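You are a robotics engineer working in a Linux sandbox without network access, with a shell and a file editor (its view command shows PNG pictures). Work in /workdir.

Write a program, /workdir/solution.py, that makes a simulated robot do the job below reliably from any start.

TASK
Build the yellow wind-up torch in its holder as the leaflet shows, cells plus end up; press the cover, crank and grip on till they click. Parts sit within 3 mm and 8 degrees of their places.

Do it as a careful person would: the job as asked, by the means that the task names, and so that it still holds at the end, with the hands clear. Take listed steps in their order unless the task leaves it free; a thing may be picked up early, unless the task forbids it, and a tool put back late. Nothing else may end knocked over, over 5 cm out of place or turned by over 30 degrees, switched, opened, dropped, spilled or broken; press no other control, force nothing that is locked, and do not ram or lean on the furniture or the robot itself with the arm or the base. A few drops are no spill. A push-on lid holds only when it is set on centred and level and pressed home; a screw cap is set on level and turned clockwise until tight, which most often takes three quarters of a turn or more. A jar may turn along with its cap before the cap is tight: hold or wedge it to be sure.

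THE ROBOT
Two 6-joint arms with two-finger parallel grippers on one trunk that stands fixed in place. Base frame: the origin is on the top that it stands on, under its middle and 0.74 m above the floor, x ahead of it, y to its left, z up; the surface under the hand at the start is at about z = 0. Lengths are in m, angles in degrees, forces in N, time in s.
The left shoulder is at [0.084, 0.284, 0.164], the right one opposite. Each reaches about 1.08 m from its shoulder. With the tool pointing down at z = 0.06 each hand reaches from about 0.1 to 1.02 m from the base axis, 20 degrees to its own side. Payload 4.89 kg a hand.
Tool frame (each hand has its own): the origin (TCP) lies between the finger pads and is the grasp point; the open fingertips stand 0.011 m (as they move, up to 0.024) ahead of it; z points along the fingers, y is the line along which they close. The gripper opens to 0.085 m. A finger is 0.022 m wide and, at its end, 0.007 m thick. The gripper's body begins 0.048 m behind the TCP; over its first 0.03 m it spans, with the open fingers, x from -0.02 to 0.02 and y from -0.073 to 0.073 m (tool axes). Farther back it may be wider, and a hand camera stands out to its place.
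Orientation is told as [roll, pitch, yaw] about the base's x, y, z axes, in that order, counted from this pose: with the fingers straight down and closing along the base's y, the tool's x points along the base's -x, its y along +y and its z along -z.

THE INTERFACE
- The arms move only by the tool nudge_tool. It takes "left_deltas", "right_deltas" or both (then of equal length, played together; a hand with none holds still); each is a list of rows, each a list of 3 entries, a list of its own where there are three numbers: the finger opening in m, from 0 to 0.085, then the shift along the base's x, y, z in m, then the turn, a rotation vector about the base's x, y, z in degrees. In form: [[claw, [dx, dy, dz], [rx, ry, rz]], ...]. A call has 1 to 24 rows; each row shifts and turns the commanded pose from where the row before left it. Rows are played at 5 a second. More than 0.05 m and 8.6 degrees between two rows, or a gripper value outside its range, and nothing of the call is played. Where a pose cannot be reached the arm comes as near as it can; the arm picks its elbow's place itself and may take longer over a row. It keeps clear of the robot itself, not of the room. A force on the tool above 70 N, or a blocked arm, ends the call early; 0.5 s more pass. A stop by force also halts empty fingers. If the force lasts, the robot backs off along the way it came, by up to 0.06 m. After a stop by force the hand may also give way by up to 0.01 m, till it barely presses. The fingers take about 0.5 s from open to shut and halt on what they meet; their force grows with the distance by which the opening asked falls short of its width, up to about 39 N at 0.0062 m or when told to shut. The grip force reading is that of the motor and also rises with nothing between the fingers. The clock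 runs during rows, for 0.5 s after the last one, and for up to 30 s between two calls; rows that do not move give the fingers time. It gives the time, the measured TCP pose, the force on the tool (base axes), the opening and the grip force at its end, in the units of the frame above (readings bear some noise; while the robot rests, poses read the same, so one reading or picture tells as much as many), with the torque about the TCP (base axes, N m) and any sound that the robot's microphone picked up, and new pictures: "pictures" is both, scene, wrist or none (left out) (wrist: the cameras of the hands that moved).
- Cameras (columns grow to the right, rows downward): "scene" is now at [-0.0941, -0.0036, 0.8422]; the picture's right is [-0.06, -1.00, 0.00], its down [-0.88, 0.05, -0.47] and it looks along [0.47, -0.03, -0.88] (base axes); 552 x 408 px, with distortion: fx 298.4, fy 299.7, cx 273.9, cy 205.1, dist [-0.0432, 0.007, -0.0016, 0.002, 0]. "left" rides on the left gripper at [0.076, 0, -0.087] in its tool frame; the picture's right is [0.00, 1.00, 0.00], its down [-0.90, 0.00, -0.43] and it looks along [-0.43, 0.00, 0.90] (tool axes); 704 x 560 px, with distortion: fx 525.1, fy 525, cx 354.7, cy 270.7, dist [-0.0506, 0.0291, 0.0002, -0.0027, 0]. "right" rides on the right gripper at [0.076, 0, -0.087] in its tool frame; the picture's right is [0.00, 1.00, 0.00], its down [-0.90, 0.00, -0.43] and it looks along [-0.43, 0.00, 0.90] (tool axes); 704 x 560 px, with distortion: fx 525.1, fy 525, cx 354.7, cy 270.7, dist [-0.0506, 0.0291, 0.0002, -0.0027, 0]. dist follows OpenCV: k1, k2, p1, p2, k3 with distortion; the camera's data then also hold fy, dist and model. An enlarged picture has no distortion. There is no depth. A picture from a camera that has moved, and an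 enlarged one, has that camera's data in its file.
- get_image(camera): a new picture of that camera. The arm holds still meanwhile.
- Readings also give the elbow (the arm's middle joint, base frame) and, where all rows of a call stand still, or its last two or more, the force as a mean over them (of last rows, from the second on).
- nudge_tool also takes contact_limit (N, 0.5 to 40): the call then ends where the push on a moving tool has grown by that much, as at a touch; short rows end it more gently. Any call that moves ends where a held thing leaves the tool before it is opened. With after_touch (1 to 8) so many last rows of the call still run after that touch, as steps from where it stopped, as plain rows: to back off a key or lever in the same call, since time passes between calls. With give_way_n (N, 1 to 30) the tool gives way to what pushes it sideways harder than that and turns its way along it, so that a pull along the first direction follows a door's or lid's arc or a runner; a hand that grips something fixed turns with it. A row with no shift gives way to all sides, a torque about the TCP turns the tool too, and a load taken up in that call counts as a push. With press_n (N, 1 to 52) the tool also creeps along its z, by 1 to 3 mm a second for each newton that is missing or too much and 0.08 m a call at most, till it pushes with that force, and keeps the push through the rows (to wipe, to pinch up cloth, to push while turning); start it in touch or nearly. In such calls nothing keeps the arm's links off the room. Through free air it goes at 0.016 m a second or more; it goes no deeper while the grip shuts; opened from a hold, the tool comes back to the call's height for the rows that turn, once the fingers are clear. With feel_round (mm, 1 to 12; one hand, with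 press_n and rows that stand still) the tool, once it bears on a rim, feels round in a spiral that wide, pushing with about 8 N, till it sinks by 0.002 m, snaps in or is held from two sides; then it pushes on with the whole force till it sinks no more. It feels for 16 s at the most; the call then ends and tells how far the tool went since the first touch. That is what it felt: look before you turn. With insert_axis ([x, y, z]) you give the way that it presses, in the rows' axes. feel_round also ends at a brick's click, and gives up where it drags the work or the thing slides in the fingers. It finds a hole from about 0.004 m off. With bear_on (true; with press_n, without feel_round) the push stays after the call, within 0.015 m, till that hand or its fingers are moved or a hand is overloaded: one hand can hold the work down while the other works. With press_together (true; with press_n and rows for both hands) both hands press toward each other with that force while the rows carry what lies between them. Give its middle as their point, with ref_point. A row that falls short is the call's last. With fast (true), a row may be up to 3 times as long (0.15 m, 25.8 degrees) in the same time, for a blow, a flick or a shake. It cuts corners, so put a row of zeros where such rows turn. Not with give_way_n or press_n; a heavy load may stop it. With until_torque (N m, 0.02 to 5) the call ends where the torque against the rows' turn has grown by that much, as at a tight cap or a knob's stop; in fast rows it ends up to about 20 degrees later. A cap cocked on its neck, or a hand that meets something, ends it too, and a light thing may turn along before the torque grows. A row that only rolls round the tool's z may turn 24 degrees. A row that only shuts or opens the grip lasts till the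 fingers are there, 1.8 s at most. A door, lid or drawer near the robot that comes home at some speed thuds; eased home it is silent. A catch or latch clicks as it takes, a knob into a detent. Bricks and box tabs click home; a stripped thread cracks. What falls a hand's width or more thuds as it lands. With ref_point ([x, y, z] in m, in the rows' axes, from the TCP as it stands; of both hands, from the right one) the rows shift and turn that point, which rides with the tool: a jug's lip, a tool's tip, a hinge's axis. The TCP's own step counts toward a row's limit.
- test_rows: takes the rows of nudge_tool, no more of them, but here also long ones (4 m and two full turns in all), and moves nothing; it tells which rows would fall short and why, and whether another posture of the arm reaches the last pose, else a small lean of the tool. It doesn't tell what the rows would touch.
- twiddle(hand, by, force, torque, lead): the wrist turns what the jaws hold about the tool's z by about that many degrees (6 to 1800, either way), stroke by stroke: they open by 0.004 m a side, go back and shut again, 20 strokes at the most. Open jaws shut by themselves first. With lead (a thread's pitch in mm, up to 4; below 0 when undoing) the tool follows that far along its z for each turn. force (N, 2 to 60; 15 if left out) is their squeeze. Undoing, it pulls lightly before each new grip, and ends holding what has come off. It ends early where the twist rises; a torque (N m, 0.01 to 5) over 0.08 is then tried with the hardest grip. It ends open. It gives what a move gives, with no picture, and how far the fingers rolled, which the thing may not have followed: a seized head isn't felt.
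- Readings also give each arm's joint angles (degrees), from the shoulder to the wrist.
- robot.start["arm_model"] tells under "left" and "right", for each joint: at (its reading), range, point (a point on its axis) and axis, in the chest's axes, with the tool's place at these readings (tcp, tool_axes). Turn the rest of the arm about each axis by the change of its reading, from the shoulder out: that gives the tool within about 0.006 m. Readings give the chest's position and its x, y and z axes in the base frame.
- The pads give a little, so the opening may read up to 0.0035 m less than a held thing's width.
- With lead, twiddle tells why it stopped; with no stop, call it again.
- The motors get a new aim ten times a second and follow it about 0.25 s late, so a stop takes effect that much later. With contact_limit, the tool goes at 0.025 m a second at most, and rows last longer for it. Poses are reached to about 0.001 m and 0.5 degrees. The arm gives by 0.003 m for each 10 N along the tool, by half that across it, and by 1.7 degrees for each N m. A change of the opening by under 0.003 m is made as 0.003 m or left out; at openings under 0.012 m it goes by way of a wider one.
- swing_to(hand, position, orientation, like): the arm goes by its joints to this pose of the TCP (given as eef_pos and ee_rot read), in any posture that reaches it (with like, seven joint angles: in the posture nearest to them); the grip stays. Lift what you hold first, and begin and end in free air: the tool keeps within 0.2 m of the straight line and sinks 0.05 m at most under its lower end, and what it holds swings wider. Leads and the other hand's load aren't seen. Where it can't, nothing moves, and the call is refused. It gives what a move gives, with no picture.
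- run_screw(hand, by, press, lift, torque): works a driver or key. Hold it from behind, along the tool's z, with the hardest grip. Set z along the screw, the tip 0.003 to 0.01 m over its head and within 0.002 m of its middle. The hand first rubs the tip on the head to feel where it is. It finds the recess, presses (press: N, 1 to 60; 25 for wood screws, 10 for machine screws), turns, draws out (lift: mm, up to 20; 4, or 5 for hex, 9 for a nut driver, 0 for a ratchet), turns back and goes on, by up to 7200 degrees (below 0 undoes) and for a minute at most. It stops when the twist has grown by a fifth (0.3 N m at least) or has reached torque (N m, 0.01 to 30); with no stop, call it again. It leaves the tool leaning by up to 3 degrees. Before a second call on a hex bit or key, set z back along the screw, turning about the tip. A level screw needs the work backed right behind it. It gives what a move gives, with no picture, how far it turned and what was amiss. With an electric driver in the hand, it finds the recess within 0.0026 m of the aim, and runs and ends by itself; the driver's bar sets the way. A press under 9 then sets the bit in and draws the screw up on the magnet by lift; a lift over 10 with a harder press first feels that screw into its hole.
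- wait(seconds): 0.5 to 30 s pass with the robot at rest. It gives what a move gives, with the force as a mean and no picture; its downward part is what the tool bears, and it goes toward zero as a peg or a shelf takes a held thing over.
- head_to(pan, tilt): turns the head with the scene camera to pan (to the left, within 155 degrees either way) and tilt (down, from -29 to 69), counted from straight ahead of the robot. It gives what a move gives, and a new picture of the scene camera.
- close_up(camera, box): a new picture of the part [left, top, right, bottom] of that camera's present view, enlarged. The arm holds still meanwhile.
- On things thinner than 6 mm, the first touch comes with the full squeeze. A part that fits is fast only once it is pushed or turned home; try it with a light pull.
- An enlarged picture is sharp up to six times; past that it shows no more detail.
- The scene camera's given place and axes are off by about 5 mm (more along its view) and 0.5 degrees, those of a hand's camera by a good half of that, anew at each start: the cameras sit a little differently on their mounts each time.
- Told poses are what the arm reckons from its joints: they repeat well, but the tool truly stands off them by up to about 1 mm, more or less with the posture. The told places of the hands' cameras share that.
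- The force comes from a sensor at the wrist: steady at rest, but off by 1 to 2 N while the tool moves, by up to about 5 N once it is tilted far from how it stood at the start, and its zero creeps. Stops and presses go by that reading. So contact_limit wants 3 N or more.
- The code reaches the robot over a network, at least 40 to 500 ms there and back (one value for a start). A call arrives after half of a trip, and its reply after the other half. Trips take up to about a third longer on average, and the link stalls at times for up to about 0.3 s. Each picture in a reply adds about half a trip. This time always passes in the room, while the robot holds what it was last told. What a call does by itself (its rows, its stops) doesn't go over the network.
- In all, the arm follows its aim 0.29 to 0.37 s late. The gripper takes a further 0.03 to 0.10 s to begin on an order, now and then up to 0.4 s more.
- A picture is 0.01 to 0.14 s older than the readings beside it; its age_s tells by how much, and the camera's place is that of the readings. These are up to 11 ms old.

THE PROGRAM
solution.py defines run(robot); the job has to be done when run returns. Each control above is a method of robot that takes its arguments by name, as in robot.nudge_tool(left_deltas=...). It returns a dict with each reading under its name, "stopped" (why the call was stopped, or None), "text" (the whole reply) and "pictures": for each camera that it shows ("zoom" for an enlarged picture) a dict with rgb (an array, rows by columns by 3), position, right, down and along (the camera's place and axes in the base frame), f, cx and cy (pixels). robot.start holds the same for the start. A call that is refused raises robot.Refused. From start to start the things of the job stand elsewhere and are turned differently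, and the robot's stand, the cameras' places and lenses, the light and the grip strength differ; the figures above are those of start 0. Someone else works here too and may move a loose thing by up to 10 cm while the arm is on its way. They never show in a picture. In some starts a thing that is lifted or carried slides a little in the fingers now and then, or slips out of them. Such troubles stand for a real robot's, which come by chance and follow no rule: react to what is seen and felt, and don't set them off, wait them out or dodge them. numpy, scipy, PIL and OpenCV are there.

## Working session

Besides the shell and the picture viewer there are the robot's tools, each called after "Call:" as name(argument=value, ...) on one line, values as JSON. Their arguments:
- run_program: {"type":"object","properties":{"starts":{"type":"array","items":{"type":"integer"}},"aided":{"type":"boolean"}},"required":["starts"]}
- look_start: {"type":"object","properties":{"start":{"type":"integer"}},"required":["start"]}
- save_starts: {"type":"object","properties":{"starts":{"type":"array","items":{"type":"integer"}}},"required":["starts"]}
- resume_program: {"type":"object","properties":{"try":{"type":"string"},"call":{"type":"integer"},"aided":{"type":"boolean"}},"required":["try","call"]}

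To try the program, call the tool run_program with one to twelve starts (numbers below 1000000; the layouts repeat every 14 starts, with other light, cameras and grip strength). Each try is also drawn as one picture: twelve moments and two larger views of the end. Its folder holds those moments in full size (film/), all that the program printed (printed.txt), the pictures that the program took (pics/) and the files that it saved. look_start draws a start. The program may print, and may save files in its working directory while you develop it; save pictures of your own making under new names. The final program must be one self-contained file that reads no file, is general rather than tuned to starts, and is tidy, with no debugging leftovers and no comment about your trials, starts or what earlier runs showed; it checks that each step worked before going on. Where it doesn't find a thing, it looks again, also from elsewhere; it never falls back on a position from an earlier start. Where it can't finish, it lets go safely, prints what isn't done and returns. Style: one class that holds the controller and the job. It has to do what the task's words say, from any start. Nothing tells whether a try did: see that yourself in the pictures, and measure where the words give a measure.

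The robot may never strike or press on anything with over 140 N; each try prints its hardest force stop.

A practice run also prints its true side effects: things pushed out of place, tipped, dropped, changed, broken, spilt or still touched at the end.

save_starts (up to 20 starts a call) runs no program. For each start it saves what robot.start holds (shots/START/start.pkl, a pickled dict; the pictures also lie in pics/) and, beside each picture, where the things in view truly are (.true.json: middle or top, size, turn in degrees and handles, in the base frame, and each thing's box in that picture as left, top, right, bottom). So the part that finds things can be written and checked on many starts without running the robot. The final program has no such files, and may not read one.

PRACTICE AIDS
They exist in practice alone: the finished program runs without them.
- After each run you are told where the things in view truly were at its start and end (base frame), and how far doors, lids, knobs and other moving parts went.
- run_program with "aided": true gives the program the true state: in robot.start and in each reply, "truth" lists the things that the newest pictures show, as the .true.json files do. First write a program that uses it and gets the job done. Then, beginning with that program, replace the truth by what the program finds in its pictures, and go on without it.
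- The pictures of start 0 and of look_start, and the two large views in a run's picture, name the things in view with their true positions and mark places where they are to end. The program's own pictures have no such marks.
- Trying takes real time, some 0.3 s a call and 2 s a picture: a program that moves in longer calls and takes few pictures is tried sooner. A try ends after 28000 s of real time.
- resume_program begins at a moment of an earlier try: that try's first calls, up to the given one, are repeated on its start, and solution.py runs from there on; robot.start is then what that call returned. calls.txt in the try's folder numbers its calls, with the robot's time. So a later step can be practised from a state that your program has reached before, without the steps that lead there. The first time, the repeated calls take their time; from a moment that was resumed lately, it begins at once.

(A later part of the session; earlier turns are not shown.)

```bash
cd /workdir && cat src/60_motion.py
```

```text
class TorchBuilder:
    """Finds the parts, plans the arms' motions and carries out the leaflet's steps."""

    def __init__(self, robot):
        self.robot = robot
        self.reading = robot.start
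        self.opening = {hand: FULL_OPENING for hand in HANDS}
        self.hand = None
        self.leaflet = None
        self.scene_error = np.eye(4)
        self.random = np.random.default_rng(0)
        self.lenses = robot.start["pictures"]
        self.mounts = {hand: inverse(self.pose(hand)) @ camera_of(self.lenses[hand]) for hand in HANDS}
        self.calibrated = set()
        self.poses, self.last_seen = {}, {}
        self.built = []
        self.held = self.held_width = self.in_hand = self.sight_bias = None
        self.snaps = 0
        self.shunned = []

    # Readings

    def pose(self, hand=None):
        hand = hand or self.hand
        roll, pitch, yaw = self.reading[hand + "_ee_rot"]
        return frame(self.reading[hand + "_eef_pos"], yaw, pitch, roll)

    def joints(self, hand):
        return np.delete(self.reading[hand + "_joint angles"], 2)

    def state(self):
        return state_from_joints(self.hand, self.joints(self.hand))

    def flipped(self):
        return self.joints(self.hand)[4] < 0

    def force(self):
        return np.array(self.reading[self.hand + "_contact_force"])

    def width(self):
        return self.reading[self.hand + "_gripper_width"]

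    # Planning

    def leaflet_slab(self):
        sheet = self.poses["holder"] @ self.leaflet @ LEAFLET_LEAN
        return slab(sheet @ frame((0.1, 0, 0.152)), (0.2, 0.43, 0.304), 0, 0.008)

    def obstacles(self, hand, other_joints=PARKED):
        other = HANDS[hand == "left"]
        foot = ARM_BASE * MIRROR[other]
        result = [*MAST, *bay_round(self.poses["holder"]), self.leaflet_slab(),
                  rod(foot * (1, 1, 0), foot * (1, 1, 1.45), 0.062, 0.006)]
        for start, end, radius in arm_links(other, other_joints)[0]:
            extra = 0.7 * radius * unit(end[0] - start[0])
            result.append(rod(start[0] - extra, end[0] + extra, radius, 0.008))
        tool = arm_links(other, other_joints)[1][0]
        result.append(slab(tool @ frame((-0.035, 0, 0.06)), (0.16, 0.15, 0.17), 0.03, 0.01))
        return result

    def clearance(self, hand, states, obstacles, low, spheres):
        """For each state the least gap between arm and obstacles; the low ones count for the hand only."""
        joints = joints_from_states(hand, states)
        gaps = np.full(len(joints), -1.0)
        valid = ~np.isnan(joints[:, 0])
        if valid.any():
            capsules, poses = arm_links(hand, joints[valid])
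            arm, arm_radii = capsule_spheres(capsules)
            tool = np.einsum("nij,mj->nmi", poses[:, :3, :3], spheres[:, :3]) + poses[:, None, :3, 3]
            centres, radii = np.hstack([arm, tool]), np.hstack([arm_radii, spheres[:, 3]])
            foot = ARM_BASE * MIRROR[hand]
            low = [*low, rod(foot * (1, 1, 0), foot * (1, 1, 1.45), 0.062, 0.006)]
            low += [rod(ARM_BASE * m * (1, 1, 0), ARM_BASE * m * (1, 1, 0.25), 0.076, 0.004) for m in MIRROR.values()]
            outer = (slab_distances(obstacles, centres).min(axis=2) - radii).min(axis=1)
            lower = (slab_distances(low, centres[:, 35:]).min(axis=2) - radii[35:]).min(axis=1)
            own = np.linalg.norm(centres[:, 35:, None] - arm[:, None, :14], axis=3)
            own = (own - radii[35:, None] - arm_radii[:14]).min(axis=(1, 2)) - 0.008
            slack = np.hstack([np.repeat([0, 0.002, 0.007], [28, 14, 7]), spheres[:, 4]]) + 0.004
            gaps[valid] = np.min([outer, lower, own, zone_gaps(hand, centres, radii - slack)], axis=0)
        return gaps

    @staticmethod
    def steps_between(start, end):
        change = np.abs(end - start)
        count = max(np.linalg.norm(change[:3]) / 0.012, change[3:5].max() / 2.5, change[5] / 7, 1)
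        return np.linspace(start, end, int(np.ceil(count)) + 1)[1:]

    def route(self, goal, is_free, samples):
        """Corner states of a free path from the present state, found by two trees growing together."""
        start = self.state()

        def reach(source, target):
            steps = self.steps_between(source, target)
            done = 0
            for first in range(0, len(steps), 12):
                free = is_free(steps[first:first + 12])
                done += int(np.argmin(np.append(free, False)))
                if not free.all():
                    break
            return done == len(steps), steps[done - 1] if done else None

        if reach(start, goal)[0]:
            return [goal]
        trees = [[[start]], [[goal]]]
        for turn, target in enumerate(samples):
            joined = []
            for tree in trees[::1 if turn % 2 else -1]:
                branch = min(tree, key=lambda path: np.linalg.norm((path[-1] - target) * STATE_WEIGHTS))
                arrived, last = reach(branch[-1], target)
                if last is None:
                    break
                tree.append(branch + [last])
                target = last
                joined.append(arrived)
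            if len(joined) == 2 and joined[1]:
                path = trees[0][-1] + trees[1][-1][-2::-1]
                corners, index = [], 0
                while index < len(path) - 1:
                    index = next(k for k in range(len(path) - 1, index, -1)
                                 if k == index + 1 or reach(path[index], path[k])[0])
                    corners.append(path[index])
                return corners
        return []

    def path_to(self, goal, opening, onward=()):
        """The hand's poses along a free path to a state, such that the arm can also go on to some further
        poses; None if there is none."""
        hand, ends = self.hand, np.array([self.state(), goal])
        obstacles, low = self.obstacles(hand), self.low_obstacles()
        spheres = np.vstack([hand_spheres(opening), self.load_spheres()])
        gaps = self.clearance(hand, ends, obstacles, low, spheres)
        if gaps[1] < -0.004:
            return None
        level = (180, -90) if self.flipped() else (0, 90)
        for margin, widening in ((0.002, 0.15), (0.008, 0.15), (0.014, 0.1), (0, 0)):
            def is_free(states):
                away = np.linalg.norm((states[:, None] - ends) * STATE_WEIGHTS, axis=2)
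                least = np.minimum((gaps - 0.002 + widening * away).min(axis=1), margin)
                return self.clearance(hand, states, obstacles, low, spheres) >= least

            samples = self.random.uniform([-0.04, -0.34, 0.085, 0, 0, -170], [0.34, 0.34, 0.14, 0, 0, 170], (250, 6))
            samples[:, 3:5] = np.array([level, level, *ends[:, 3:5]])[self.random.integers(4, size=len(samples))]
            states = [ends[0]]
            for corner in self.route(goal, is_free, samples):
                steps = self.steps_between(states[-1], corner)
                stride = 1 if abs(corner[5] - states[-1][5]) > 4 * len(steps) else 2
                states += [*steps[::-stride][::-1], corner]
            if len(states) > 1:
                path = arm_links(hand, joints_from_states(hand, states[1:]))[1]
                if self.playable([*path[::-(len(path) // 20 + 1)][::-1], *onward], opening):
                    return path
        return None

    def playable(self, poses, opening):
        """Asks the robot whether the working arm can follow some poses."""
        rows = [[float(opening), *(part.tolist() for part in difference(*pair))]
                for pair in zip([self.pose(), *poses], poses)]
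        try:
            text = self.robot.test_rows(**{self.hand + "_deltas": rows})["text"]
        except self.robot.Refused:
            return False
        self.say("  test_rows", len(rows), text[:150]) if "fall short" in text else 0
        return "fall short" not in text

    # Moving

    def nudge(self, rows, **options):
        """Plays rows of (shift, turn) with the present opening; ends at the first stop."""
        rows = [[float(self.opening[self.hand]), [float(v) for v in shift], [float(v) for v in turn]]
                for shift, turn in rows]
        for first in range(0, len(rows), 24):
            self.reading = self.robot.nudge_tool(**{self.hand + "_deltas": rows[first:first + 24]}, **options)
            self.snaps += "snap" in str(self.reading.get("heard"))
            self.say("heard", self.reading.get("heard"), "stopped", self.reading["stopped"]) if self.reading.get("heard") or self.reading["stopped"] else 0
            if self.reading["stopped"]:
                break
        return self.reading["stopped"]

    @staticmethod
    def rows_along(poses, step=0.04):
        rows = []
        for pose, following in zip(poses, poses[1:]):
            shift, turn = difference(pose, following)
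            count = int(np.ceil(max(np.linalg.norm(shift) / step, np.linalg.norm(turn) / 8, 1e-6)))
            rows += [(shift / count, turn / count)] * count
        return rows

    def move(self, goal, step=0.04, **options):
        return self.nudge(self.rows_along([self.pose(), goal], step), **options)

    def rest(self, seconds=0.5):
        self.reading = self.robot.wait(seconds=seconds)

    def swing(self, hand, joints):
        pose = arm_links(hand, joints)[1][0]
        self.reading = self.robot.swing_to(
            hand=hand, position=pose[:3, 3].tolist(), like=np.insert(joints, 2, 0).tolist(),
            orientation=Rotation.from_matrix(pose[:3, :3]).as_euler("xyz", degrees=True).tolist())
        if self.reading["stopped"]:
            raise RuntimeError(f"the {hand} arm was stopped: {self.reading['stopped']}")

    def swing_through(self, hand, waypoints):
        for joints in waypoints:
            start = self.joints(hand)
            change = np.abs(joints - start)
            count = int(np.ceil(max(change[4] / 61, change[:4].max() / 75, 1e-6)))
            for step in np.linspace(start, joints, count + 1)[1:]:
                self.swing(hand, step)

    def park_both(self):
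        for hand in HANDS:
            self.swing_through(hand, [np.array([20, 0, 40, 40, 90, 0.0]), PARKED])

    def park(self):
        if self.hand:
            self.leave_table()
            self.swing_through(self.hand, [PARKED])
            self.hand = None

    def leave_table(self):
        way = WAY_OUT[self.flipped()]
        if not self.travel_to_state(state_from_joints(self.hand, way[-1])):
            raise RuntimeError(f"the {self.hand} arm found no way back from the table")
        self.swing_through(self.hand, way[-2::-1])

    def use_arm(self, hand, flipped):
        """Brings an arm over the table in the given posture, after parking the other one."""
        if hand == self.hand and flipped == self.flipped():
            return
        if hand == self.hand:
            self.leave_table()
        else:
            self.park()
            self.hand = hand
            self.swing_through(hand, WAY_OUT[flipped][:1])
        self.swing_through(hand, WAY_OUT[flipped][1:])

    def state_at(self, pose):
        return state_from_pose(self.hand, pose, self.flipped())

    def travel(self, goal, onward=()):
        return self.travel_to_state(self.state_at(goal), onward)

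    def travel_to_state(self, goal, onward=()):
        """Takes the working hand to a state along a free path; tells whether it got there."""
        path = self.path_to(goal, self.opening[self.hand], onward)
        if path is None or self.nudge(self.rows_along([self.pose(), *path])):
            self.say("travel failed", "no path" if path is None else "stopped", goal * 1000)
            return False
        shift, turn = difference(self.pose(), path[-1])
        self.say("travel fell short", shift * 1000, turn) if np.linalg.norm(shift) >= 0.004 or np.linalg.norm(turn) >= 2 else 0
        return np.linalg.norm(shift) < 0.004 and np.linalg.norm(turn) < 2

    def glide(self, goal, step=0.04, **options):
        """Moves straight to a pose and trims what is left over; tells whether it got there."""
        if self.nudge(self.rows_along([self.pose(), goal], step) + [STILL], **options):
            return False
        for _ in range(2):
            shift, turn = difference(self.pose(), goal)
            if np.linalg.norm(shift) > 4 * MM or np.linalg.norm(turn) > 3:
                return False
            shift, turn = on_grid(shift, SHIFT_GRID), on_grid(turn, TURN_GRID)
            if not shift.any() and not turn.any():
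                break
            if self.nudge([(shift, turn), STILL], **options):
                return False
        return True

    def aim(self, goal, point):
        """Leans the hand by a hair, so that a point of it comes to lie plumb with where a pose would have it."""
        (x, y, _), lever = apply(goal, point) - apply(self.pose(), point), -(self.pose()[:3, :3] @ point)[2]
        turn = np.clip(on_grid(np.degrees([y / lever, -x / lever, 0]), TURN_GRID), -1, 1)
        if turn.any():
            self.nudge([(np.zeros(3), turn), STILL])

    def lower(self, depth, limit, step=MM):
        """Goes straight down by up to depth, till the push has grown by limit; tells whether it met something."""
        return bool(self.nudge([(-step * UP, np.zeros(3))] * max(1, round(depth / step)) + [STILL], contact_limit=limit))

    def rise(self, height, step=0.02):
        return self.move(moved(self.pose(), height * UP), step)

    def set_fingers(self, opening):
        self.opening[self.hand] = min(opening, FULL_OPENING)
        self.nudge([STILL] * 3)
```

```bash
cd /workdir && cat src/70_seeing.py
```

```text
    # Seeing with the scene camera

    def scene_views(self):
        """The whole scene, and a sharp view straight down on the table, with the arms out of the way."""
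        self.park()
        self.reading = self.robot.head_to(pan=0, tilt=69)
        lens = self.reading["pictures"]["scene"]
        camera = self.scene_error @ camera_of(lens)
        xs, ys = np.linspace(*TABLE_AREA, 4).T
        tiles = [list(itertools.product(xs[i:i + 2], ys[j:j + 2], [0])) for i in range(3) for j in range(3)]
        wide = enlarge(self.robot, "scene", lens, camera, [(-0.1, -2, 0), (1, 2, 0)])
        return wide, overhead([enlarge(self.robot, "scene", lens, camera, tile) for tile in tiles], *TABLE_AREA)

    def get_bearings(self):
        """Finds the holder and the leaflet, lines the cameras up on the holder, and finds the parts."""
        for _ in range(3):
            wide, view = self.scene_views()
            seen = find_holder(view)
            if seen is not None:
                wide.camera = moved(wide.camera, -seen[2, 3] * UP)
                self.poses["holder"] = moved(seen, -seen[2, 3] * UP)
                self.leaflet = find_leaflet(wide, self.poses["holder"])
            if self.leaflet is not None:
                break
        else:
            raise RuntimeError("the holder or the leaflet is not in sight")
        self.say("holder", seen, "leaflet", self.leaflet)
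        self.leaflet = inverse(self.poses["holder"]) @ self.leaflet
        self.use_arm("right", False)
        self.calibrate()
        self.scene_error = self.poses["holder"] @ inverse(seen)
        view.camera = self.scene_error @ view.camera
        self.take_stock(view)

    def take_stock(self, view):
        """Finds the loose things in an overhead view, first where they were seen before."""
        holder = self.poses["holder"]
        hide(view, ROBOT_SHAPE.triangles, 4 * MM)
        hide(view, apply(holder @ self.leaflet, LEAFLET.triangles), 4 * MM)
        hide(view, apply(holder, OFF_THE_TABLE.triangles), 0)
        for name in ["holder", *self.built]:
            hide(view, apply(self.poses[name], KINDS[name].rough.triangles), 2 * MM)
        loose = [name for name in LOOKING_ORDER if name not in self.built]
        earlier = {name: [self.poses.pop(name)] for name in loose if name in self.poses}
        rest = recognise(view, KINDS["rest"], itertools.chain(earlier.get("rest", []), guesses(view, KINDS["rest"])))
        if rest is not None:
            earlier.update({name: [rest @ slot for slot in SLOTS] + earlier.get(name, []) for name in ("board", "lens")})
            earlier["rest"] = [rest]
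        for anywhere, name in itertools.product((False, True), loose):
            entry = KINDS[name]
            if name not in self.poses:
                pose = recognise(view, entry, guesses(view, entry) if anywhere else earlier.get(name, []))
                if pose is not None:
                    self.poses[name] = pose
                    hide(view, apply(pose, entry.rough.triangles), 2 * MM)
        self.stock(view, loose)

    # Seeing with the hands' cameras

    def look(self, points, ignore=()):
        """A close-up of some points by the working hand's camera; other known things may hide parts of it."""
        camera = self.pose() @ self.mounts[self.hand]
        view = enlarge(self.robot, self.hand, self.lenses[self.hand], camera, points)
        view.hidden = [apply(self.pose(), finger_triangles(self.width()))]
        for name in self.poses:
            pose = self.pose_of(name)
            if name not in ignore and np.linalg.norm(pose[:2, 3] - np.mean(points, axis=0)[:2]) < 0.16:
                view.hidden.append(apply(pose, KINDS[name].rough.triangles))
        return view

    def look_at(self, name, margin):
        return self.look(apply(self.pose_of(name), corners_of(KINDS[name], margin + 2 * MM)), [name])

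    def pose_of(self, name):
        return self.pose() @ self.in_hand if name == self.held else self.poses[name]

    def calibrate(self):
        """Finds how the working hand's camera sits on its mount, from views of its fingers and of the holder."""
        hand, entry = self.hand, KINDS["holder"]
        self.opening[hand] = 0.04
        views = []
        for yaw, height in ((0, 0.12), (120, 0.07), (180, 0.13), (-120, 0.08), (-60, 0.13), (60, 0.1), (150, 0.1), (-150, 0.1)):
            above = frame(self.poses["holder"][:3, 3] + (0, 0, height + 0.02 * bool(self.built)), yaw)
            if len(views) < 5 and self.travel(above @ frame((-0.025, 0, 0))):
                self.rest()
                views.append((self.pose(), self.look_at("holder", 0.02)))
        tool, pads = self.pose(), pads_shape(self.width())
        view = self.look(apply(tool, pads.triangles.reshape(-1, 3)))
        view.hidden = []
        found = search(coarsened(view, tool, 0.2), pads, [tool @ frame((0, 0, z * MM)) for z in range(-7, 8)], 7 * MM)[0]
        found = refine([view], pads, found, (2, 2, 2, 0.5, 0.5, 0.5), (6, 4, 3, 2))
        self.say("pads", support([view], pads, found), inverse(tool) @ found)
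        found = inverse(view.camera) @ found
        mount, holder = moved(self.mounts[hand], -(self.mounts[hand] @ found)[:3, 3]), self.poses["holder"]
        for reach, turn in ((0.025, 2), (2 * MM, 0)):
            sightings = []
            for tool, view in views:
                view.camera = tool @ mount
                pose, score = match(view, entry, holder, reach, turn, (3, 3, 2, 0.7, 0.7, 2))
                self.note(view, "holder", pose, score) if not turn else 0
                if score > 0.35:
                    sightings.append((tool, inverse(view.camera) @ pose))
            if len(sightings) < 3:
                raise RuntimeError(f"the {hand} hand's camera does not see the holder")
            mount, holder = fit_mount(self.mounts[hand], found, sightings)
        self.say("mount", inverse(self.mounts[hand]) @ mount, "holder", holder)
        self.mounts[hand] = mount
        self.calibrated.add(hand)
        self.shift_assembly(holder @ inverse(self.poses["holder"]))

    def shift_assembly(self, change):
        for member in ["holder", *self.built]:
            self.poses[member] = change @ self.poses[member]

    def sight_host(self, name):
        """Measures the place of what a part goes onto, by way of all that bears it; tells whether it is there."""
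        host = KINDS[name].host
        shell = "cover" if "cover" in self.built else "case"
        members = list(dict.fromkeys(member for member in ("holder", shell, host) if member in ["holder", *self.built]))
        before, ring = self.poses[host], circle(max(0.05, KINDS[name].high[0] + 0.03), 8)
        view = self.look(apply(before @ KINDS[name].seat, np.column_stack([ring, np.zeros(8)])), members)
        whole = joined(*(placed(KINDS[member].rough, inverse(before) @ self.poses[member]) for member in members))
        medium = coarsened(view, before, 0.22)
        pose = search(coarsened(view, before, 0.3), whole, turned(before, (0, -0.7, 0.7)), 4 * MM)[0]
        pose = refine([medium], whole, pose, LEVEL, (4, 3, 2))
        self.note(view, host, pose, support([medium], whole, pose), whole)
        if support([medium], whole, pose) < 0.35:
            return False
        self.shift_assembly(pose @ inverse(before))
        view.hidden += [apply(self.poses[member], KINDS[member].rough.triangles) for member in members if member != host]
        medium.hidden, entry = view.hidden, KINDS[host]
        if host not in ("holder", "case"):
            pose = search(medium, entry.rough, turned(pose, turns_of(entry, 3, MM)), 2.5 * MM)[0]
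        pose = refine([view], entry.rough, pose, (1, 1, 0.05, 0.02, 0.02, bool(entry.period)), (4, 3, 2))
        self.say("  host alone", inverse(self.poses[host]) @ pose, support([medium], entry.rough, pose))
        self.note(view, host, pose, support([medium], entry.rough, pose), entry.rough) if host not in ("holder", "case") else 0
        if support([medium], entry.rough, pose) > 0.4:
            self.poses[host] = pose
        return True

    def sight_hold(self, name):
        """Measures how a part that still stands on the table lies in the shut fingers; tells whether it does."""
        view = self.look_at(name, 7 * MM)
        pose, score = match(view, KINDS[name], self.poses[name], 5 * MM, 4)
        self.note(view, name, pose, score)
        if score > 0.35:
            self.held, self.held_width, self.in_hand = name, self.width(), inverse(self.pose()) @ pose
            self.sight_bias = inverse(pose) @ settle(view, KINDS[name], pose, FREE)[0]
            self.say("  in hand", self.in_hand, "bias", self.sight_bias)
        return score > 0.35

    def check_hold(self):
        """Looks at the part in the hand and follows it if it has slid; tells whether it was made out."""
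        entry, expected = KINDS[self.held], self.pose_of(self.held) @ self.sight_bias
        view = self.look_at(self.held, 6 * MM)
        pose, score = settle(view, entry, expected, FREE)
        points = corners_of(entry) * (1 if entry.period else UP)
        slide = np.abs(project(view, apply(pose, points)) - project(view, apply(expected, points))).mean(axis=0).max()
        slide *= pixel_size(view, pose[:3, 3])
        self.note(view, self.held, pose, score)
        self.say("  slide", float(slide * 1000), difference(expected, pose)[0] * 1000, difference(expected, pose)[1])
        if slide > 0.3 * MM and score > 0.35:
            self.in_hand = inverse(self.pose()) @ pose @ inverse(self.sight_bias)
        return score > 0.35

    def inspect(self, name):
        """Looks whether a part lies where it was put."""
        self.rest()
        view = self.look_at(name, 6 * MM)
        pose, score = match(view, KINDS[name], self.poses[name], 3 * MM, 3)
        offset = inverse(self.poses[name]) @ pose
        self.note(view, name, pose, score)
        self.say("  inspect", offset)
        return score > 0.38 and np.linalg.norm(offset[:2, 3]) < 2.2 * MM and (not KINDS[name].period or abs(yaw_of(offset)) < 4)
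```

```bash
cd /workdir && cat src/80_job.py; cat dv.py; cat devsol.sh lg.sh mv.py
```

```text
    # Choosing how to hold a part

    def low_obstacles(self):
        """The boxes round the things on the table, and a layer over it that holds those not yet seen."""
        obstacles = [slab(frame((0.15, 0, -0.017)), (2, 2, 0.1))]
        for name, pose in self.poses.items():
            if name != self.held:
                low, high = KINDS[name].low, KINDS[name].high
                obstacles.append(slab(pose @ frame((low + high) / 2), high - low, 0, 4 * MM))
        return obstacles

    def load_spheres(self):
        if not self.held:
            return np.zeros((0, 5))
        low, high = KINDS[self.held].low, KINDS[self.held].high
        axes = [np.linspace(a + 0.003, b - 0.003, int((b - a) / 0.025) + 2) for a, b in zip(low, high)]
        points = apply(self.in_hand, list(itertools.product(*axes)))
        return np.hstack([points, np.tile((0.004, 0.05), (len(points), 1))])

    def clouds_beside(self, name):
        return np.vstack([apply(pose, KINDS[other].cloud) for other, pose in self.poses.items() if other != name])

    def finger_gaps(self, name, hands, narrowest, widest):
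        """For poses of the hand, the least gap between the fingers and the things other than the named one."""
        middle, points = hands[0][:3, 3], self.clouds_beside(name)
        floor = min(hand[2, 3] for hand in hands) - tip_depth(narrowest) - 0.012
        points = points[(np.linalg.norm(points[:, :2] - middle[:2], axis=1) < 0.07 + widest / 2) & (points[:, 2] > floor)]
        return np.array([finger_distances(apply(inverse(hand), points), narrowest, widest).min(initial=0.01)
                         for hand in hands])

    def arm_costs(self, hand, flipped, ways, opening):
        """For some ways of the hand, each three poses, how awkward they are for an arm in a posture."""
        states = np.array([state_from_pose(hand, pose, flipped) for way in ways for pose in way])
        gaps = self.clearance(hand, states, self.obstacles(hand), [], hand_spheres(opening)).reshape(-1, 3).min(axis=1)
        costs = 4 * np.exp(-np.abs(gaps) / 0.008) + (states[::3, 5] / 150) ** 4
        for state in (state for other, state in self.shunned if other == hand):
            costs += 8 * np.exp(-np.linalg.norm((states[::3] - state) * STATE_WEIGHTS, axis=1) / 0.04)
        return np.where(gaps > 0, costs, np.inf)

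    def shun(self, pose):
        """Makes plans avoid a pose of the working hand that did not work out."""
        self.shunned.append((self.hand, self.state_at(pose)))

    def costs(self, name, ways, narrowest, widest):
        """The same for each arm and posture, with the risk of touching other things added."""
        gaps = self.finger_gaps(name, [way[0] for way in ways], narrowest, widest)
        risks = np.where(gaps > 0.3 * MM, 12 * np.exp(-np.abs(gaps) / (1.2 * MM)), np.inf)
        return {arm: risks + self.arm_costs(*arm, ways, widest) for arm in itertools.product(HANDS, (False, True))}

    def change_cost(self, hand, flipped):
        return 1.5 * flipped + 2 * (hand != self.hand or flipped != self.flipped())

    def headroom(self, goal):
        """How far above a pose a part is carried, so as to clear all that is built."""
        top = max(apply(self.poses[name], corners_of(KINDS[name]))[:, 2].max() for name in ["holder", *self.built])
        return max(top + 0.012, 0.042) - goal[2, 3]

    @staticmethod
    def grasp_pose(hold, yaw, tilt):
        """The hand's pose in a part's frame; a leaning hand holds it near the pads' lower corner."""
        corner = 0.007 * np.clip(tilt / 20, -1, 1)
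        rise = (0.011 - abs(corner)) * abs(np.sin(np.radians(tilt)))
        return frame((hold.x, 0, hold.height + rise), yaw, tilt) @ frame((-corner, 0, tip_depth(hold.width)))

    def plans(self, name, start, goals, tilts, seating=True):
        """Ways to take a part at a pose and to set it at one of some goals, the best first."""
        entry, result = KINDS[name], []
        for hold, tilt in itertools.product(entry.holds, tilts):
            yaws = range(0, 360, 10) if hold.yaw is None else (hold.yaw, hold.yaw + 180)
            grasps = [self.grasp_pose(hold, yaw, tilt) for yaw in yaws]
            taking = self.costs(name, [way_up(start @ grasp) for grasp in grasps], hold.width, hold.width + TAKING_PLAY)
            if all(np.isinf(costs).all() for costs in taking.values()):
                continue
            for number, goal in enumerate(goals):
                rises = np.linspace(0, self.headroom(goal), 3)
                ways = [[moved(goal @ grasp, rise * UP) for rise in rises] for grasp in grasps]
                leaving = self.costs(name, ways, hold.width, hold.width + LEAVING_PLAY)
                for arm, i in itertools.product(taking, range(len(grasps))):
                    j = i if entry.period else leaving[arm].argmin()
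                    cost = taking[arm][i] + leaving[arm][j] + self.change_cost(*arm) + abs(tilt) / 10 + hold.cost
                    if np.isfinite(cost):
                        result.append(SimpleNamespace(
                            cost=cost, arm=arm, width=hold.width, start=start, grasp=grasps[i], goal=goal,
                            release=goal @ grasps[j], number=number, seating=seating))
        return sorted(result, key=lambda plan: plan.cost)

    def seats(self, name):
        entry = KINDS[name]
        return turned(self.poses[entry.host] @ entry.seat, (0, 180) if entry.period == 180 else (0,))

    def free_spots(self, name):
        """Poses on the table at which a part would have room round it, the roomiest first."""
        entry, points, spots = KINDS[name], self.clouds_beside(name), []
        fixed = [*MAST, self.leaflet_slab(), slab(self.poses["holder"] @ frame((0, -0.42, 0)), (2, 0.4, 1))]
        for x, y, yaw in itertools.product(np.arange(0.15, 0.33, 0.02), np.arange(-0.22, 0.221, 0.02),
                                           (0, 90, 180, 270)[:int(entry.period // 90) or 1]):
            spot = frame((x, y, 0), yaw) @ frame(-(entry.low + entry.high) / 2 * (1, 1, 0))
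            body = slab(frame((x, y, 0), yaw), (*(entry.high - entry.low)[:2], 1))
            room = min(slab_distances([body], points[::3]).min(), slab_distances(fixed, apply(spot, corners_of(entry))).min())
            if room > 0.012:
                spots.append((np.hypot(x - 0.26, y) / 8 - min(room, 0.04), spot))
        return [spot for _, spot in sorted(spots, key=lambda pair: pair[0])]

    def choose(self, name):
        """The best plan for a part: straight to its seat or, where that is awkward, first to a handier spot."""
        start, seats = self.poses[name], self.seats(name)
        options = self.plans(name, start, seats, (0,))
        if options and options[0].cost < 13:
            return options[0]
        onward = [(plan.cost, spot) for spot in self.free_spots(name)[:8] for plan in self.plans(name, spot, seats, (0,))[:1]]
        onward = sorted(onward, key=lambda pair: pair[0])[:4]
        for tilts in ((0,), *TILTS):
            options += self.plans(name, start, seats, [tilt for tilt in tilts if tilt])
            for plan in self.plans(name, start, [spot for _, spot in onward], tilts, seating=False):
                plan.cost += onward[plan.number][0] + 1
                options.append(plan)
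            if any(plan.cost < 13 for plan in options):
                break
        if not options:
            raise RuntimeError(f"no arm can get at the {name}")
        return min(options, key=lambda plan: plan.cost)

    # Handling a part

    def prepare(self, name, plan):
        """Makes sure that the hand can get to where it is to let go. A large part would hide its seat,
        so that is measured now, with the hand empty."""
        above = moved(plan.release, self.headroom(plan.goal) * UP)
        if plan.seating and KINDS[name].large:
            self.opening[self.hand] = plan.width + LEAVING_PLAY
            ready = self.travel(above, [plan.release])
            if ready:
                self.rest()
                ready = self.sight_host(name)
        else:
            ready = self.path_to(self.state_at(above), plan.width + LEAVING_PLAY, [plan.release]) is not None
        if not ready:
            self.shun(plan.release)
        return ready

    def take(self, name, plan):
        """Grasps a part and lifts it; tells whether it is in the hand. A part that is gone is forgotten."""
        entry, opening = KINDS[name], plan.width + TAKING_PLAY
        self.opening[self.hand] = opening
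        grasp, low, high = way_up(plan.start @ plan.grasp)
        if not self.travel(high, [low, grasp]):
            self.shun(grasp)
            return False
        self.rest()
        view = self.look_at(name, 0.012)
        pose, score = match_either_way(view, entry, self.poses.pop(name), 0.01, 6)
        self.note(view, name, pose, score)
        if score < 0.42:
            self.last_seen[name] = plan.start
            return False
        self.poses[name] = pose if entry.period else moved(plan.start, pose[:3, 3] - plan.start[:3, 3])
        grasp, low, high = way_up(self.poses[name] @ plan.grasp)
        if np.linalg.norm(difference(self.pose(), high)[1]) > 20:
            return False
        if not self.travel(high, [low, grasp]):
            self.shun(grasp)
            return False
        if self.glide(low, 0.005, contact_limit=6) and self.glide(grasp, 0.004, contact_limit=6):
            self.set_fingers(0)
            self.say("width", self.width() * 1000, self.force())
            if abs(self.width() - plan.width + MM) < 3 * MM and self.sight_hold(name):
                self.nudge(self.rows_along([self.pose(), low], 0.004) + self.rows_along([low, high]))
                if self.holding():
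                    return True
            self.set_fingers(opening)
        self.say("take failed", inverse(grasp) @ self.pose(), self.force())
        self.nudge(self.rows_along([self.pose(), low, high], 0.01))
        self.shun(grasp)
        self.forget(name)
        return False

    def forget(self, name):
        if name in self.poses:
            self.last_seen[name] = self.pose_of(name)
            del self.poses[name]

    def holding(self):
        """Tells whether a part is still between the fingers; one that has slipped out is forgotten."""
        if self.held and self.width() < self.held_width - 2.5 * MM:
            self.say("LOST", self.held, self.width() * 1000, self.pose_of(self.held))
            self.forget(self.held)
            self.held = None
        return bool(self.held)

    def place(self, name, plan):
        """Sets the held part at the plan's goal and lets go, but only once it is in its guides; gives how far
        above the goal it then was, or None if it did not get there."""
        entry, height = KINDS[name], self.headroom(plan.goal)
        guide = entry.entry * plan.seating
        if not self.travel(moved(plan.release, height * UP), [plan.release]):
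            return None
        for offset in (0, 0, MM, -MM) if plan.seating else (0,):
            self.rest()
            if not (self.holding() and self.check_hold()):
                return None
            if plan.seating and not entry.large:
                self.sight_host(name)
            goal = self.seats(name)[plan.number] if plan.seating else plan.goal
            aimed = moved(goal, offset * unit(self.pose()[:3, 0] * (1, 1, 0)))
            if not entry.period:
                aimed = aimed @ frame(yaw=yaw_of(inverse(goal) @ self.pose_of(name)))
            hand = aimed @ inverse(self.in_hand)
            above, near = moved(hand, height * UP), moved(hand, (guide + 3 * MM) * UP)
            if not self.has_room(name, hand, above):
                return None
            if self.glide(above) and self.glide(near, 0.005, contact_limit=6):
                if not entry.large:
                    self.aim(near, self.in_hand[:3, 3])
                self.say("  near", (inverse(goal) @ self.pose_of(name)))
                self.lower(guide + (3 if name == "button" else 5) * MM, 5)
                self.say("  low", (inverse(goal) @ self.pose_of(name)), self.force())
                self.ease()
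                if self.holding() and self.check_hold():
                    x, y, gap = self.pose_of(name)[:3, 3] - aimed[:3, 3]
                    self.say("  offset", inverse(goal) @ self.pose_of(name), self.force())
                    if gap < max(2 * MM, guide - 3 * MM) and np.hypot(x, y) < 2 * MM:
                        self.let_go(plan, goal)
                        return gap
            self.rise(above[2, 3] - self.pose()[2, 3], 0.01)
        return None

    def has_room(self, name, hand, above):
        """Tells whether the hand, with the part as it now lies in it, fits at a pose and above it."""
        opening = self.held_width + LEAVING_PLAY
        gaps = self.clearance(self.hand, [self.state_at(hand), self.state_at(above)], self.obstacles(self.hand), [],
                              hand_spheres(opening))
        self.say("  room", gaps * 1000, self.finger_gaps(name, [hand], self.held_width, opening) * 1000)
        return gaps.min() > -0.006 and self.finger_gaps(name, [hand], self.held_width, opening)[0] > -MM

    def ease(self):
        """Takes back a push on what is under the hand, so that it does not sink when it lets go."""
        if self.force()[2] > 3:
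            self.nudge([(round(self.force()[2] / STIFFNESS / MM - 0.3) * MM * UP, np.zeros(3)), STILL])

    def let_go(self, plan, goal):
        name, self.held = self.held, None
        self.poses[name] = goal
        self.set_fingers(plan.width + LEAVING_PLAY)
        self.rise(max(self.headroom(goal), KINDS[name].high[2] + 0.012), 0.01)

    def put_down(self):
        """Stands the held part on the table, wherever there is room for it and for the hand."""
        name, width = self.held, self.held_width + MM
        goals = [goal for spot in self.free_spots(name)[:40]
                 for goal in turned(spot, (0,) if KINDS[name].large else range(0, 360, 45))]
        hands = [goal @ inverse(self.in_hand) for goal in goals]
        ways = [[moved(hand, rise * UP) for rise in np.linspace(0, self.headroom(goals[0]), 3)] for hand in hands]
        for _ in range(5):
            costs = self.arm_costs(self.hand, self.flipped(), ways, width + LEAVING_PLAY) + np.linspace(0, 3, len(ways))
            plan = SimpleNamespace(width=width, goal=goals[costs.argmin()], release=hands[costs.argmin()], seating=False)
            self.say("put down", name, plan.goal, costs.min())
            if self.place(name, plan) is not None or not self.holding():
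                return
            self.shun(plan.release)
        self.lower(self.pose_of(name)[2, 3] + 0.01, 5, 0.003)
        self.ease()
        self.let_go(plan, self.pose_of(name))
        self.forget(name)

    def press(self, name):
        """Pushes a part home with the shut fingertips; tells whether it clicked or came down to its seat."""
        entry, snaps = KINDS[name], self.snaps
        spot = apply(self.poses[name], entry.press) + tip_depth(0) * UP
        ways = [[frame(spot + rise * UP, yaw) for rise in (0, 0.012, 0.03)] for yaw in range(0, 360, 15)]
        for _ in range(5):
            cost, arm, number = min((cost + 3 * self.change_cost(*arm), arm, number)
                                    for arm, costs in self.costs(name, ways, 0, 0).items()
                                    for number, cost in enumerate(costs))
            if np.isinf(cost):
                return False
            self.take_up(*arm)
            home, near, high = ways[number]
            self.opening[self.hand] = 0
            if self.travel(high, [home]) and self.glide(near, 0.005, contact_limit=6):
                break
            self.shun(home)
        else:
            return False
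        self.lower(0.014, 6)
        for _ in range(16):
            gap, force = self.pose()[2, 3] - home[2, 3], self.force()[2]
            self.say("  press", gap * 1000, self.force(), self.snaps)
            done = self.snaps > snaps if entry.clicks else gap < 0.7 * MM
            if done or force > 56 or gap < -2.5 * MM - force * 0.05 * MM:
                break
            self.nudge([(on_grid(self.force() * (1, 1, 0) / STIFFNESS / 2, SHIFT_GRID) - 2 * MM * UP, np.zeros(3))])
        self.rise(0.03 + force / STIFFNESS, 0.01)
        self.set_fingers(0.04)
        return done or (force > 56 and gap < 0.7 * MM)

    def take_up(self, hand, flipped):
        self.use_arm(hand, flipped)
        if hand not in self.calibrated:
            self.calibrate()

    # The job

    def find(self, name):
        self.take_stock(self.scene_views()[1])
        if name not in self.poses:
            raise RuntimeError(f"the {name} is nowhere to be seen")

    def secure(self, name, loose):
        """Presses a part that has been set in its guides if it is still loose; tells whether it then sits right."""
        self.built.append(name)
        pressed = not loose or KINDS[name].press is None or self.press(name)
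        self.say("pressed", pressed) if loose else 0
        if pressed and self.inspect(name):
            return True
        self.say("NOT SECURE", name)
        self.built.remove(name)
        self.forget(name)
        return False

    def fit(self, name):
        """Carries out one step of the leaflet."""
        self.shunned = []
        for _ in range(16):
            if name not in self.poses:
                self.find(name)
            plan = self.choose(name)
            self.say("==", name, plan.arm, "cost", float(plan.cost), "seating", plan.seating, plan.grasp, plan.goal)
            self.take_up(*plan.arm)
            snaps = self.snaps
            if not (self.prepare(name, plan) and self.take(name, plan)):
                continue
            gap = self.place(name, plan)
            if gap is None and self.holding():
                self.shun(plan.release)
                self.put_down()
            elif gap is not None and plan.seating:
                if self.secure(name, self.snaps == snaps if KINDS[name].clicks else gap > MM):
                    return
        raise RuntimeError(f"the {name} could not be fitted")

    def build(self):
        self.park_both()
        self.get_bearings()
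        for name in STEPS:
            self.keep(name)
            self.fit(name)

    def withdraw(self):
        """Sets down what is still held and takes the hands away."""
        if self.hand and self.holding():
            self.put_down()
        self.park()

    def run(self):
        for stage in (self.build, self.withdraw):
            try:
                stage()
            except (RuntimeError, self.robot.Refused) as trouble:
                self.keep("fail")
                print(f"Stopped: {trouble}.")
        missing = [name for name in STEPS if name not in self.built]
        print(f"Not fitted: {', '.join(missing)}." if missing else "The torch is built.")


def run(robot):
    TorchBuilder(robot).run()
import sys; sys.path.insert(0,'/workdir')
import os,pickle,time,glob,json
from fitdev import *
NAMES={'blue gear':'blue gear','bottom case':'case','crank arm':'crank','crank grip':'grip','dynamo':'dynamo','flat lens':'lens','push button':'button','red gear':'red gear','short cell':'cell','switch board':'board','top cover':'cover','triple reflector':'reflector','white gear':'white gear'}
def truth_poses(tr):
    P={}; n=0
    for t in tr:
        k=NAMES.get(t['name'])
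        if not k: continue
        if k=='cell': n+=1; k=f'cell {n}'
        T=frame((*t['centre'][:2],t['foot_top_z'][0]),t['yaw'])
        P[k]=T@frame((-.014,0,0)) if k=='crank' else T
    if 'board' in P and 'lens' in P:
        d=P['lens'][:3,3]-P['board'][:3,3]; c=(P['lens'][:3,3]+P['board'][:3,3])/2
        P['rest']=frame((c[0],c[1],0),np.degrees(np.arctan2(d[1],d[0])))
    return P
def layout(k):
    d='runs/004_start0' if k==0 else 'runs/006_start13' if k==13 else f'runs/005_start{k}'
    P=truth_poses(json.load(open('/workdir/'+d+'/truth.json')))
    if 'cell 3' not in P: P['cell 3']=frame((.06,.065,0))
    P['holder']=frame((.135,.011,0),90) if k in(4,7) else frame((.165,-.01,0),-90)
    return P
def leaf(k):
    H=layout(k)['holder']
    if k in (4,7): return inverse(H)@frame((-.085,.03,0),180 if k==4 else 175.7)
    t=[t for t in json.load(open(f'/workdir/shots/{k}/pics/000_scene.true.json'))['things'] if t['name']=='leaflet'][0]
    return inverse(H)@frame((*t['centre'][:2],0),t['yaw']+90)@frame((-.0965,0,0))
def mmm(T): return '[%.1f %.1f %.1f y%.1f t%.1f]'%(*(T[:3,3]*1000),yaw_of(T),tilt_of(T))
class X(TorchBuilder):
    n=0
    def __init__(s,robot,K=None):
        if not robot.start['pictures']:
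            st=robot.start; robot.start=pickle.load(open(f'/workdir/shots/{K}/start.pkl','rb')); super().__init__(robot); robot.start=s.reading=st
        else: super().__init__(robot)
    def note(s,view,name,pose,score,shape=None):
        import inspect; tag=inspect.stack()[2].function
        s.n+=1; os.makedirs('v',exist_ok=True); f=f'v/{s.n:03d}_{tag}_{name.replace(" ","")}'
        Image.fromarray(draw(view,[(shape or KINDS[name].shape,pose)],size=480,count=900)).save(f+'.jpg',quality=88)
        pickle.dump(dict(png=cv2.imencode('.png',view.rgb)[1],camera=view.camera,focal=view.focal,centre=view.centre,hidden=[np.float32(h) for h in view.hidden],name=name,pose=pose,tool=s.pose() if s.hand else None,score=score),open(f+'.pkl','wb'))
        s.say(f'  {s.n} {tag} {name} score {score:.2f}',pose)
    def stock(s,view,loose):
        s.n+=1; os.makedirs('v',exist_ok=True); f=f'v/{s.n:03d}_stock'
        pickle.dump(dict(png=cv2.imencode('.png',view.rgb)[1],camera=view.camera,focal=view.focal,centre=view.centre,poses=dict(s.poses),built=list(s.built)),open(f+'.pkl','wb'))
        im=view.rgb.copy()
        for n in loose:
            if n in s.poses: cv2.putText(im,n,tuple(int(x) for x in project(view,s.poses[n][:3,3])+(14,-14)),0,.5,(255,0,255),1)
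        Image.fromarray(im).save(f+'.jpg',quality=88)
        s.say(f'  {s.n} stock MISSING',[n for n in loose if n not in s.poses],*[x for n in loose if n in s.poses for x in (n,s.poses[n])])
    def say(s,*a):
        t=' '.join(mmm(x) if isinstance(x,np.ndarray) and x.shape==(4,4) else str(np.round(x,2)) if isinstance(x,(np.ndarray,float)) else str(x) for x in a)
        open('log.txt','a').write(f'{s.reading["clock"]:.0f} {t}\n')
    def keep(s,tag):
        d={k:v for k,v in s.__dict__.items() if k not in('robot','reading','lenses')}; d['clock']=s.reading['clock']
        pickle.dump(d,open(f'state_{tag.replace(" ","")}.pkl','wb'))
    def load(s,f): s.__dict__.update(pickle.load(open(f,'rb')))
def which_layout(robot):
    P=truth_poses(robot.start['truth']) ; best=[]
    for k in range(14):
        L=layout(k); best.append(np.mean([np.linalg.norm(P[n][:2,3]-L[n][:2,3]) for n in P if n in L and not n.startswith('cell')] or [9]))
    return int(np.argmin(best))
class Timed:
    def __init__(s,r): s.__dict__.update(r=r,T={})
    def __setattr__(s,k,v): setattr(s.r,k,v)
    def __getattr__(s,k):
        a=getattr(s.r,k)
        if k in('start','Refused'): return a
        def f(*p,**q):
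            t=time.time()
            try: return a(*p,**q)
            finally: e=s.T.setdefault(k,[0,0]); e[0]+=1; e[1]+=time.time()-t
        return f
def dev_run(robot,job=None,K=None,cls=None):
    import traceback
    r=Timed(robot); b=(cls or X)(r,K); t=time.time()
    try: (job or X.run)(b)
    except Exception as e:
        b.keep('fail'); b.say(traceback.format_exc()); print('FAILED',repr(e),b.built[-1:])
    b.say('real time %.0f cpu %.0f'%(time.time()-t,time.process_time()),{k:(v[0],round(v[1])) for k,v in r.T.items()})
sh /workdir/build.sh
cat > /workdir/solution.py <<'F'
import sys; sys.path.insert(0,'/workdir')
from dv import *
def run(robot): dev_run(robot)
F
#!/bin/sh
# usage: lg.sh rundir [pattern]
cut -c1-${W:-220} runs/$1/log.txt | grep -E "${2:-.}"
import sys,glob,cv2,numpy as np,pickle
from PIL import Image
# mv.py run:n,n,n ... [raw]
ims=[]; S=400
for a in sys.argv[1:]:
    r,ns=a.split(':')
    for n in ns.split(','):
        raw=n.endswith('r'); n=int(n.rstrip('r')); f=glob.glob(f'/workdir/runs/{r}/v/{n:03d}_*.jpg')[0]
        if raw:
            im=cv2.imdecode(pickle.load(open(f[:-4]+'.pkl','rb'))['png'],1)[::-1,::-1]; h,w=im.shape[:2]; k=S/max(h,w); im=cv2.resize(im,(int(w*k),int(h*k)),interpolation=cv2.INTER_AREA); im=np.pad(im,((0,S-im.shape[0]),(0,S-im.shape[1]),(0,0)))
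        else: im=cv2.resize(np.array(Image.open(f)),(S,S),interpolation=cv2.INTER_AREA)
        im=np.ascontiguousarray(im); cv2.putText(im,f.split('/')[-1][:-4],(3,14),0,.5,(255,255,0),1); ims.append(im)
c=min(4,len(ims))
while len(ims)%c: ims.append(ims[0]*0)
Image.fromarray(np.vstack([np.hstack(ims[i:i+c]) for i in range(0,len(ims),c)])).save('/workdir/tmp/m.png')
```

```bash
cd /workdir && ls runs | tail -30 | tr '\n' ' '; W=260 ./lg.sh 020_start14 | tail -32; ls runs/020_start14; tail -3 runs/020_start14/calls.txt
```

```text
008_start10 009_start0 010_start9 011_start9 012_start9 013_start9 014_start9 015_start4 015_start9 016_start4 016_start9 017_start14 017_start15 017_start16 017_start18 017_start21 017_start27 018_start14 019_start14 020_start14 020_start18 020_start21 020_start31 020_start33 020_start34 020_start35 020_start36 020_start38 020_start39 020_start40 612 travel failed no path [    98.27   -285.29     83.3  -35826.39  66428.81 -28983.  ]
612 == crank ('left', False) cost 54.34 seating True [30.0 10.9 33.3 y90.0 t42.0] [169.1 -9.5 47.0 y-89.8 t0.0]
612   test_rows 14 left hand would fall short: row 13 (row 13: the arm would meet the robot's body; short by 0.017 m and 0.0 degrees; no clear posture reaches the last p
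612   test_rows 14 left hand would fall short: row 13 (row 13: the arm would meet the robot's body; short by 0.017 m and 0.0 degrees; no clear posture reaches the last p
612   test_rows 14 left hand would fall short: row 13 (row 13: the arm would meet the robot's body; short by 0.017 m and 0.0 degrees; no clear posture reaches the last p
612   test_rows 14 left hand would fall short: row 13 (row 13: the arm would meet the robot's body; short by 0.017 m and 0.0 degrees; no clear posture reaches the last p
612 travel failed no path [    98.27   -285.29     83.3  -35826.39  66428.81 151017.  ]
612 == crank ('left', False) cost 62.15 seating True [30.0 10.9 33.3 y-90.0 t42.0] [169.1 -9.5 47.0 y-89.8 t0.0]
612   test_rows 14 left hand would fall short: row 13, 14 (row 13: the arm would meet the robot's body; short by 0.017 m and 0.0 degrees; no clear posture reaches the la
612   test_rows 14 left hand would fall short: row 13, 14 (row 13: the arm would meet the robot's body; short by 0.017 m and 0.0 degrees; no clear posture reaches the la
612   test_rows 14 left hand would fall short: row 13, 14 (row 13: the arm would meet the robot's body; short by 0.017 m and 0.0 degrees; no clear posture reaches the la
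612   test_rows 14 left hand would fall short: row 13, 14 (row 13: the arm would meet the robot's body; short by 0.017 m and 0.0 degrees; no clear posture reaches the la
612 travel failed no path [    98.27   -285.29     83.3  -35826.39  66428.81 -28983.  ]
612 == crank ('left', False) cost 62.37 seating True [30.0 10.9 33.3 y90.0 t42.0] [169.1 -9.5 47.0 y-89.8 t0.0]
612   test_rows 14 left hand would fall short: row 13 (row 13: the arm would meet the robot's body; short by 0.017 m and 0.0 degrees; no clear posture reaches the last p
612   test_rows 14 left hand would fall short: row 13 (row 13: the arm would meet the robot's body; short by 0.017 m and 0.0 degrees; no clear posture reaches the last p
612   test_rows 14 left hand would fall short: row 13 (row 13: the arm would meet the robot's body; short by 0.017 m and 0.0 degrees; no clear posture reaches the last p
612   test_rows 14 left hand would fall short: row 13 (row 13: the arm would meet the robot's body; short by 0.017 m and 0.0 degrees; no clear posture reaches the last p
612 travel failed no path [    98.27   -285.29     83.3  -35826.39  66428.81 151017.  ]
612 == crank ('left', False) cost 70.19 seating True [30.0 10.9 33.3 y-90.0 t42.0] [169.1 -9.5 47.0 y-89.8 t0.0]
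612   test_rows 14 left hand would fall short: row 13, 14 (row 13: the arm would meet the robot's body; short by 0.017 m and 0.0 degrees; no clear posture reaches the la
612   test_rows 14 left hand would fall short: row 13, 14 (row 13: the arm would meet the robot's body; short by 0.017 m and 0.0 degrees; no clear posture reaches the la
612   test_rows 14 left hand would fall short: row 13, 14 (row 13: the arm would meet the robot's body; short by 0.017 m and 0.0 degrees; no clear posture reaches the la
612   test_rows 14 left hand would fall short: row 13, 14 (row 13: the arm would meet the robot's body; short by 0.017 m and 0.0 degrees; no clear posture reaches the la
612 travel failed no path [    98.27   -285.29     83.3  -35826.39  66428.81 -28983.  ]
612 == crank ('left', False) cost 70.41 seating True [30.0 10.9 33.3 y90.0 t42.0] [169.1 -9.5 47.0 y-89.8 t0.0]
612   test_rows 14 left hand would fall short: row 13 (row 13: the arm would meet the robot's body; short by 0.017 m and 0.0 degrees; no clear posture reaches the last p
612   test_rows 14 left hand would fall short: row 13 (row 13: the arm would meet the robot's body; short by 0.017 m and 0.0 degrees; no clear posture reaches the last p
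612   test_rows 14 left hand would fall short: row 13 (row 13: the arm would meet the robot's body; short by 0.017 m and 0.0 degrees; no clear posture reaches the last p
612   test_rows 14 left hand would fall short: row 13 (row 13: the arm would meet the robot's body; short by 0.017 m and 0.0 degrees; no clear posture reaches the last p
612 travel failed no path [    98.27   -285.29     83.3  -35826.39  66428.81 151017.  ]
715 real time 920 cpu 154 {'swing_to': (26, 37), 'head_to': (1, 2), 'close_up': (100, 85), 'test_rows': (146, 93), 'nudge_tool': (223, 448), 'wait': (51, 47)}
calls.txt
film
film.png
log.txt
pics
printed.txt
solution.py
state_bluegear.pkl
state_board.pkl
state_button.pkl
state_case.pkl
state_cell1.pkl
state_cell2.pkl
state_cell3.pkl
state_cover.pkl
state_crank.pkl
state_dynamo.pkl
state_fail.pkl
state_lens.pkl
state_redgear.pkl
state_reflector.pkl
state_whitegear.pkl
v
545 711.4 s swing_to
546 713.2 s swing_to
547 715.0 s swing_to
```

```bash
cd /workdir && for r in 017_start27 020_start27 020_start34 020_start40; do echo == $r; W=200 ./lg.sh $r | grep -B7 -A3 LOST | cut -c1-200; done
```

```text
== 017_start27
262   inspect [0.3 -0.1 -0.0 y0.2 t0.0]
262 == white gear ('right', False) cost 4.13 seating True [0.0 0.0 29.2 y60.0 t0.0] [171.7 29.9 22.0 y-90.0 t0.0]
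269   38 fit white gear score 0.74 [246.0 213.3 -0.0 y-0.4 t0.0]
278 width 9.0 [ 1.3 -0.1  0.5]
278   39 take white gear score 0.70 [245.7 213.4 -0.0 y-0.6 t0.0]
278   in hand [0.1 0.0 -29.4 y-60.8 t0.2] bias [-0.1 -0.1 0.2 y-0.0 t0.1]
283 heard None stopped stopped in row 9 (right hand): the held thing left the tool; the commanded pose is now the measured one
283 LOST white gear 0.0
292   40 stock MISSING [] cover [295.9 -248.3 -0.0 y-130.8 t0.0] board [-3.1 -79.8 4.0 y88.3 t0.0] lens [-4.1 -119.9 4.0 y88.3 t0.0] rest [-3.6 -100.2 -0.0 y88.4 t0.0] red gear [-3.3 216.9 0.0 y-0.0 t
292 == white gear ('left', False) cost 5.7 seating True [-0.0 -1.7 31.5 y-90.0 t20.0] [171.7 29.9 22.0 y-90.0 t0.0]
336 pads 0.47 [-1.0 -4.7 -1.0 y-0.1 t0.1]
== 020_start27
== 020_start34
221 == dynamo ('right', False) cost 0.9 seating True [0.0 0.0 36.0 y60.0 t0.0] [157.4 41.9 11.0 y-90.4 t0.0]
228   31 fit dynamo score 0.60 [253.4 139.6 -0.0 y8.9 t0.0]
237 width 6.7 [ 0.4 -0.7  0.3]
237   32 take dynamo score 0.64 [253.4 139.7 -0.0 y9.0 t0.0]
237   in hand [0.4 0.1 -35.6 y-51.0 t0.1] bias [0.1 0.1 -0.2 y-0.4 t0.1]
242 heard None stopped stopped in row 10 (right hand): the held thing left the tool; the commanded pose is now the measured one
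242 travel failed stopped [   157.41     41.95     87.59      0.33  90000.01 -77954.16]
242 LOST dynamo 0.0 [177.6 63.1 51.7 y71.6 t0.1]
251   33 stock MISSING ['dynamo'] cover [274.3 -201.4 -0.0 y-94.4 t0.0] board [-14.5 -145.4 4.0 y88.4 t0.0] lens [-15.6 -185.5 4.0 y88.2 t0.0] rest [-15.0 -165.4 -0.0 y88.4 t0.0] red gear [89.5 274.3 
251 real time 383 cpu 42 {'swing_to': (10, 20), 'head_to': (2, 2), 'close_up': (52, 43), 'test_rows': (26, 22), 'nudge_tool': (87, 176), 'wait': (19, 18)}
== 020_start40
642   host alone [-0.0 -0.0 0.0 y-0.0 t0.0] 0.75
647   89 fit cover score 0.79 [238.6 -305.0 -0.0 y-88.5 t0.0]
658 width 55.9 [1.4 1.6 3. ]
658   90 take cover score 0.86 [238.2 -305.2 -0.0 y-88.5 t0.0]
658   in hand [0.1 -0.0 -27.2 y-0.2 t0.1] bias [-0.0 0.1 0.0 y-0.0 t0.2]
663 heard None stopped stopped in row 9 (left hand): the held thing left the tool; the commanded pose is now the measured one
663 travel failed stopped [   165.47    -12.11     94.96      0.29  89999.49 -31207.48]
663 LOST cover 0.0 [194.5 -126.2 61.0 y-90.6 t0.2]
672   91 stock MISSING [] cover [201.3 -181.0 -0.0 y-97.0 t0.0] rest [51.4 -173.6 -0.0 y-89.7 t0.0] crank [74.4 -261.0 0.0 y-31.8 t0.0] grip [134.9 -273.5 -0.0 y0.0 t0.0]
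672 == cover ('left', False) cost 2.42 seating True [0.0 0.0 27.5 y0.0 t0.0] [164.8 -11.2 19.0 y-90.2 t0.0]
689   92 prepare case score 0.68 [164.8 -11.8 8.0 y-90.2 t0.0]cut: runs/020_start27/log.txt: No such file or directory
```

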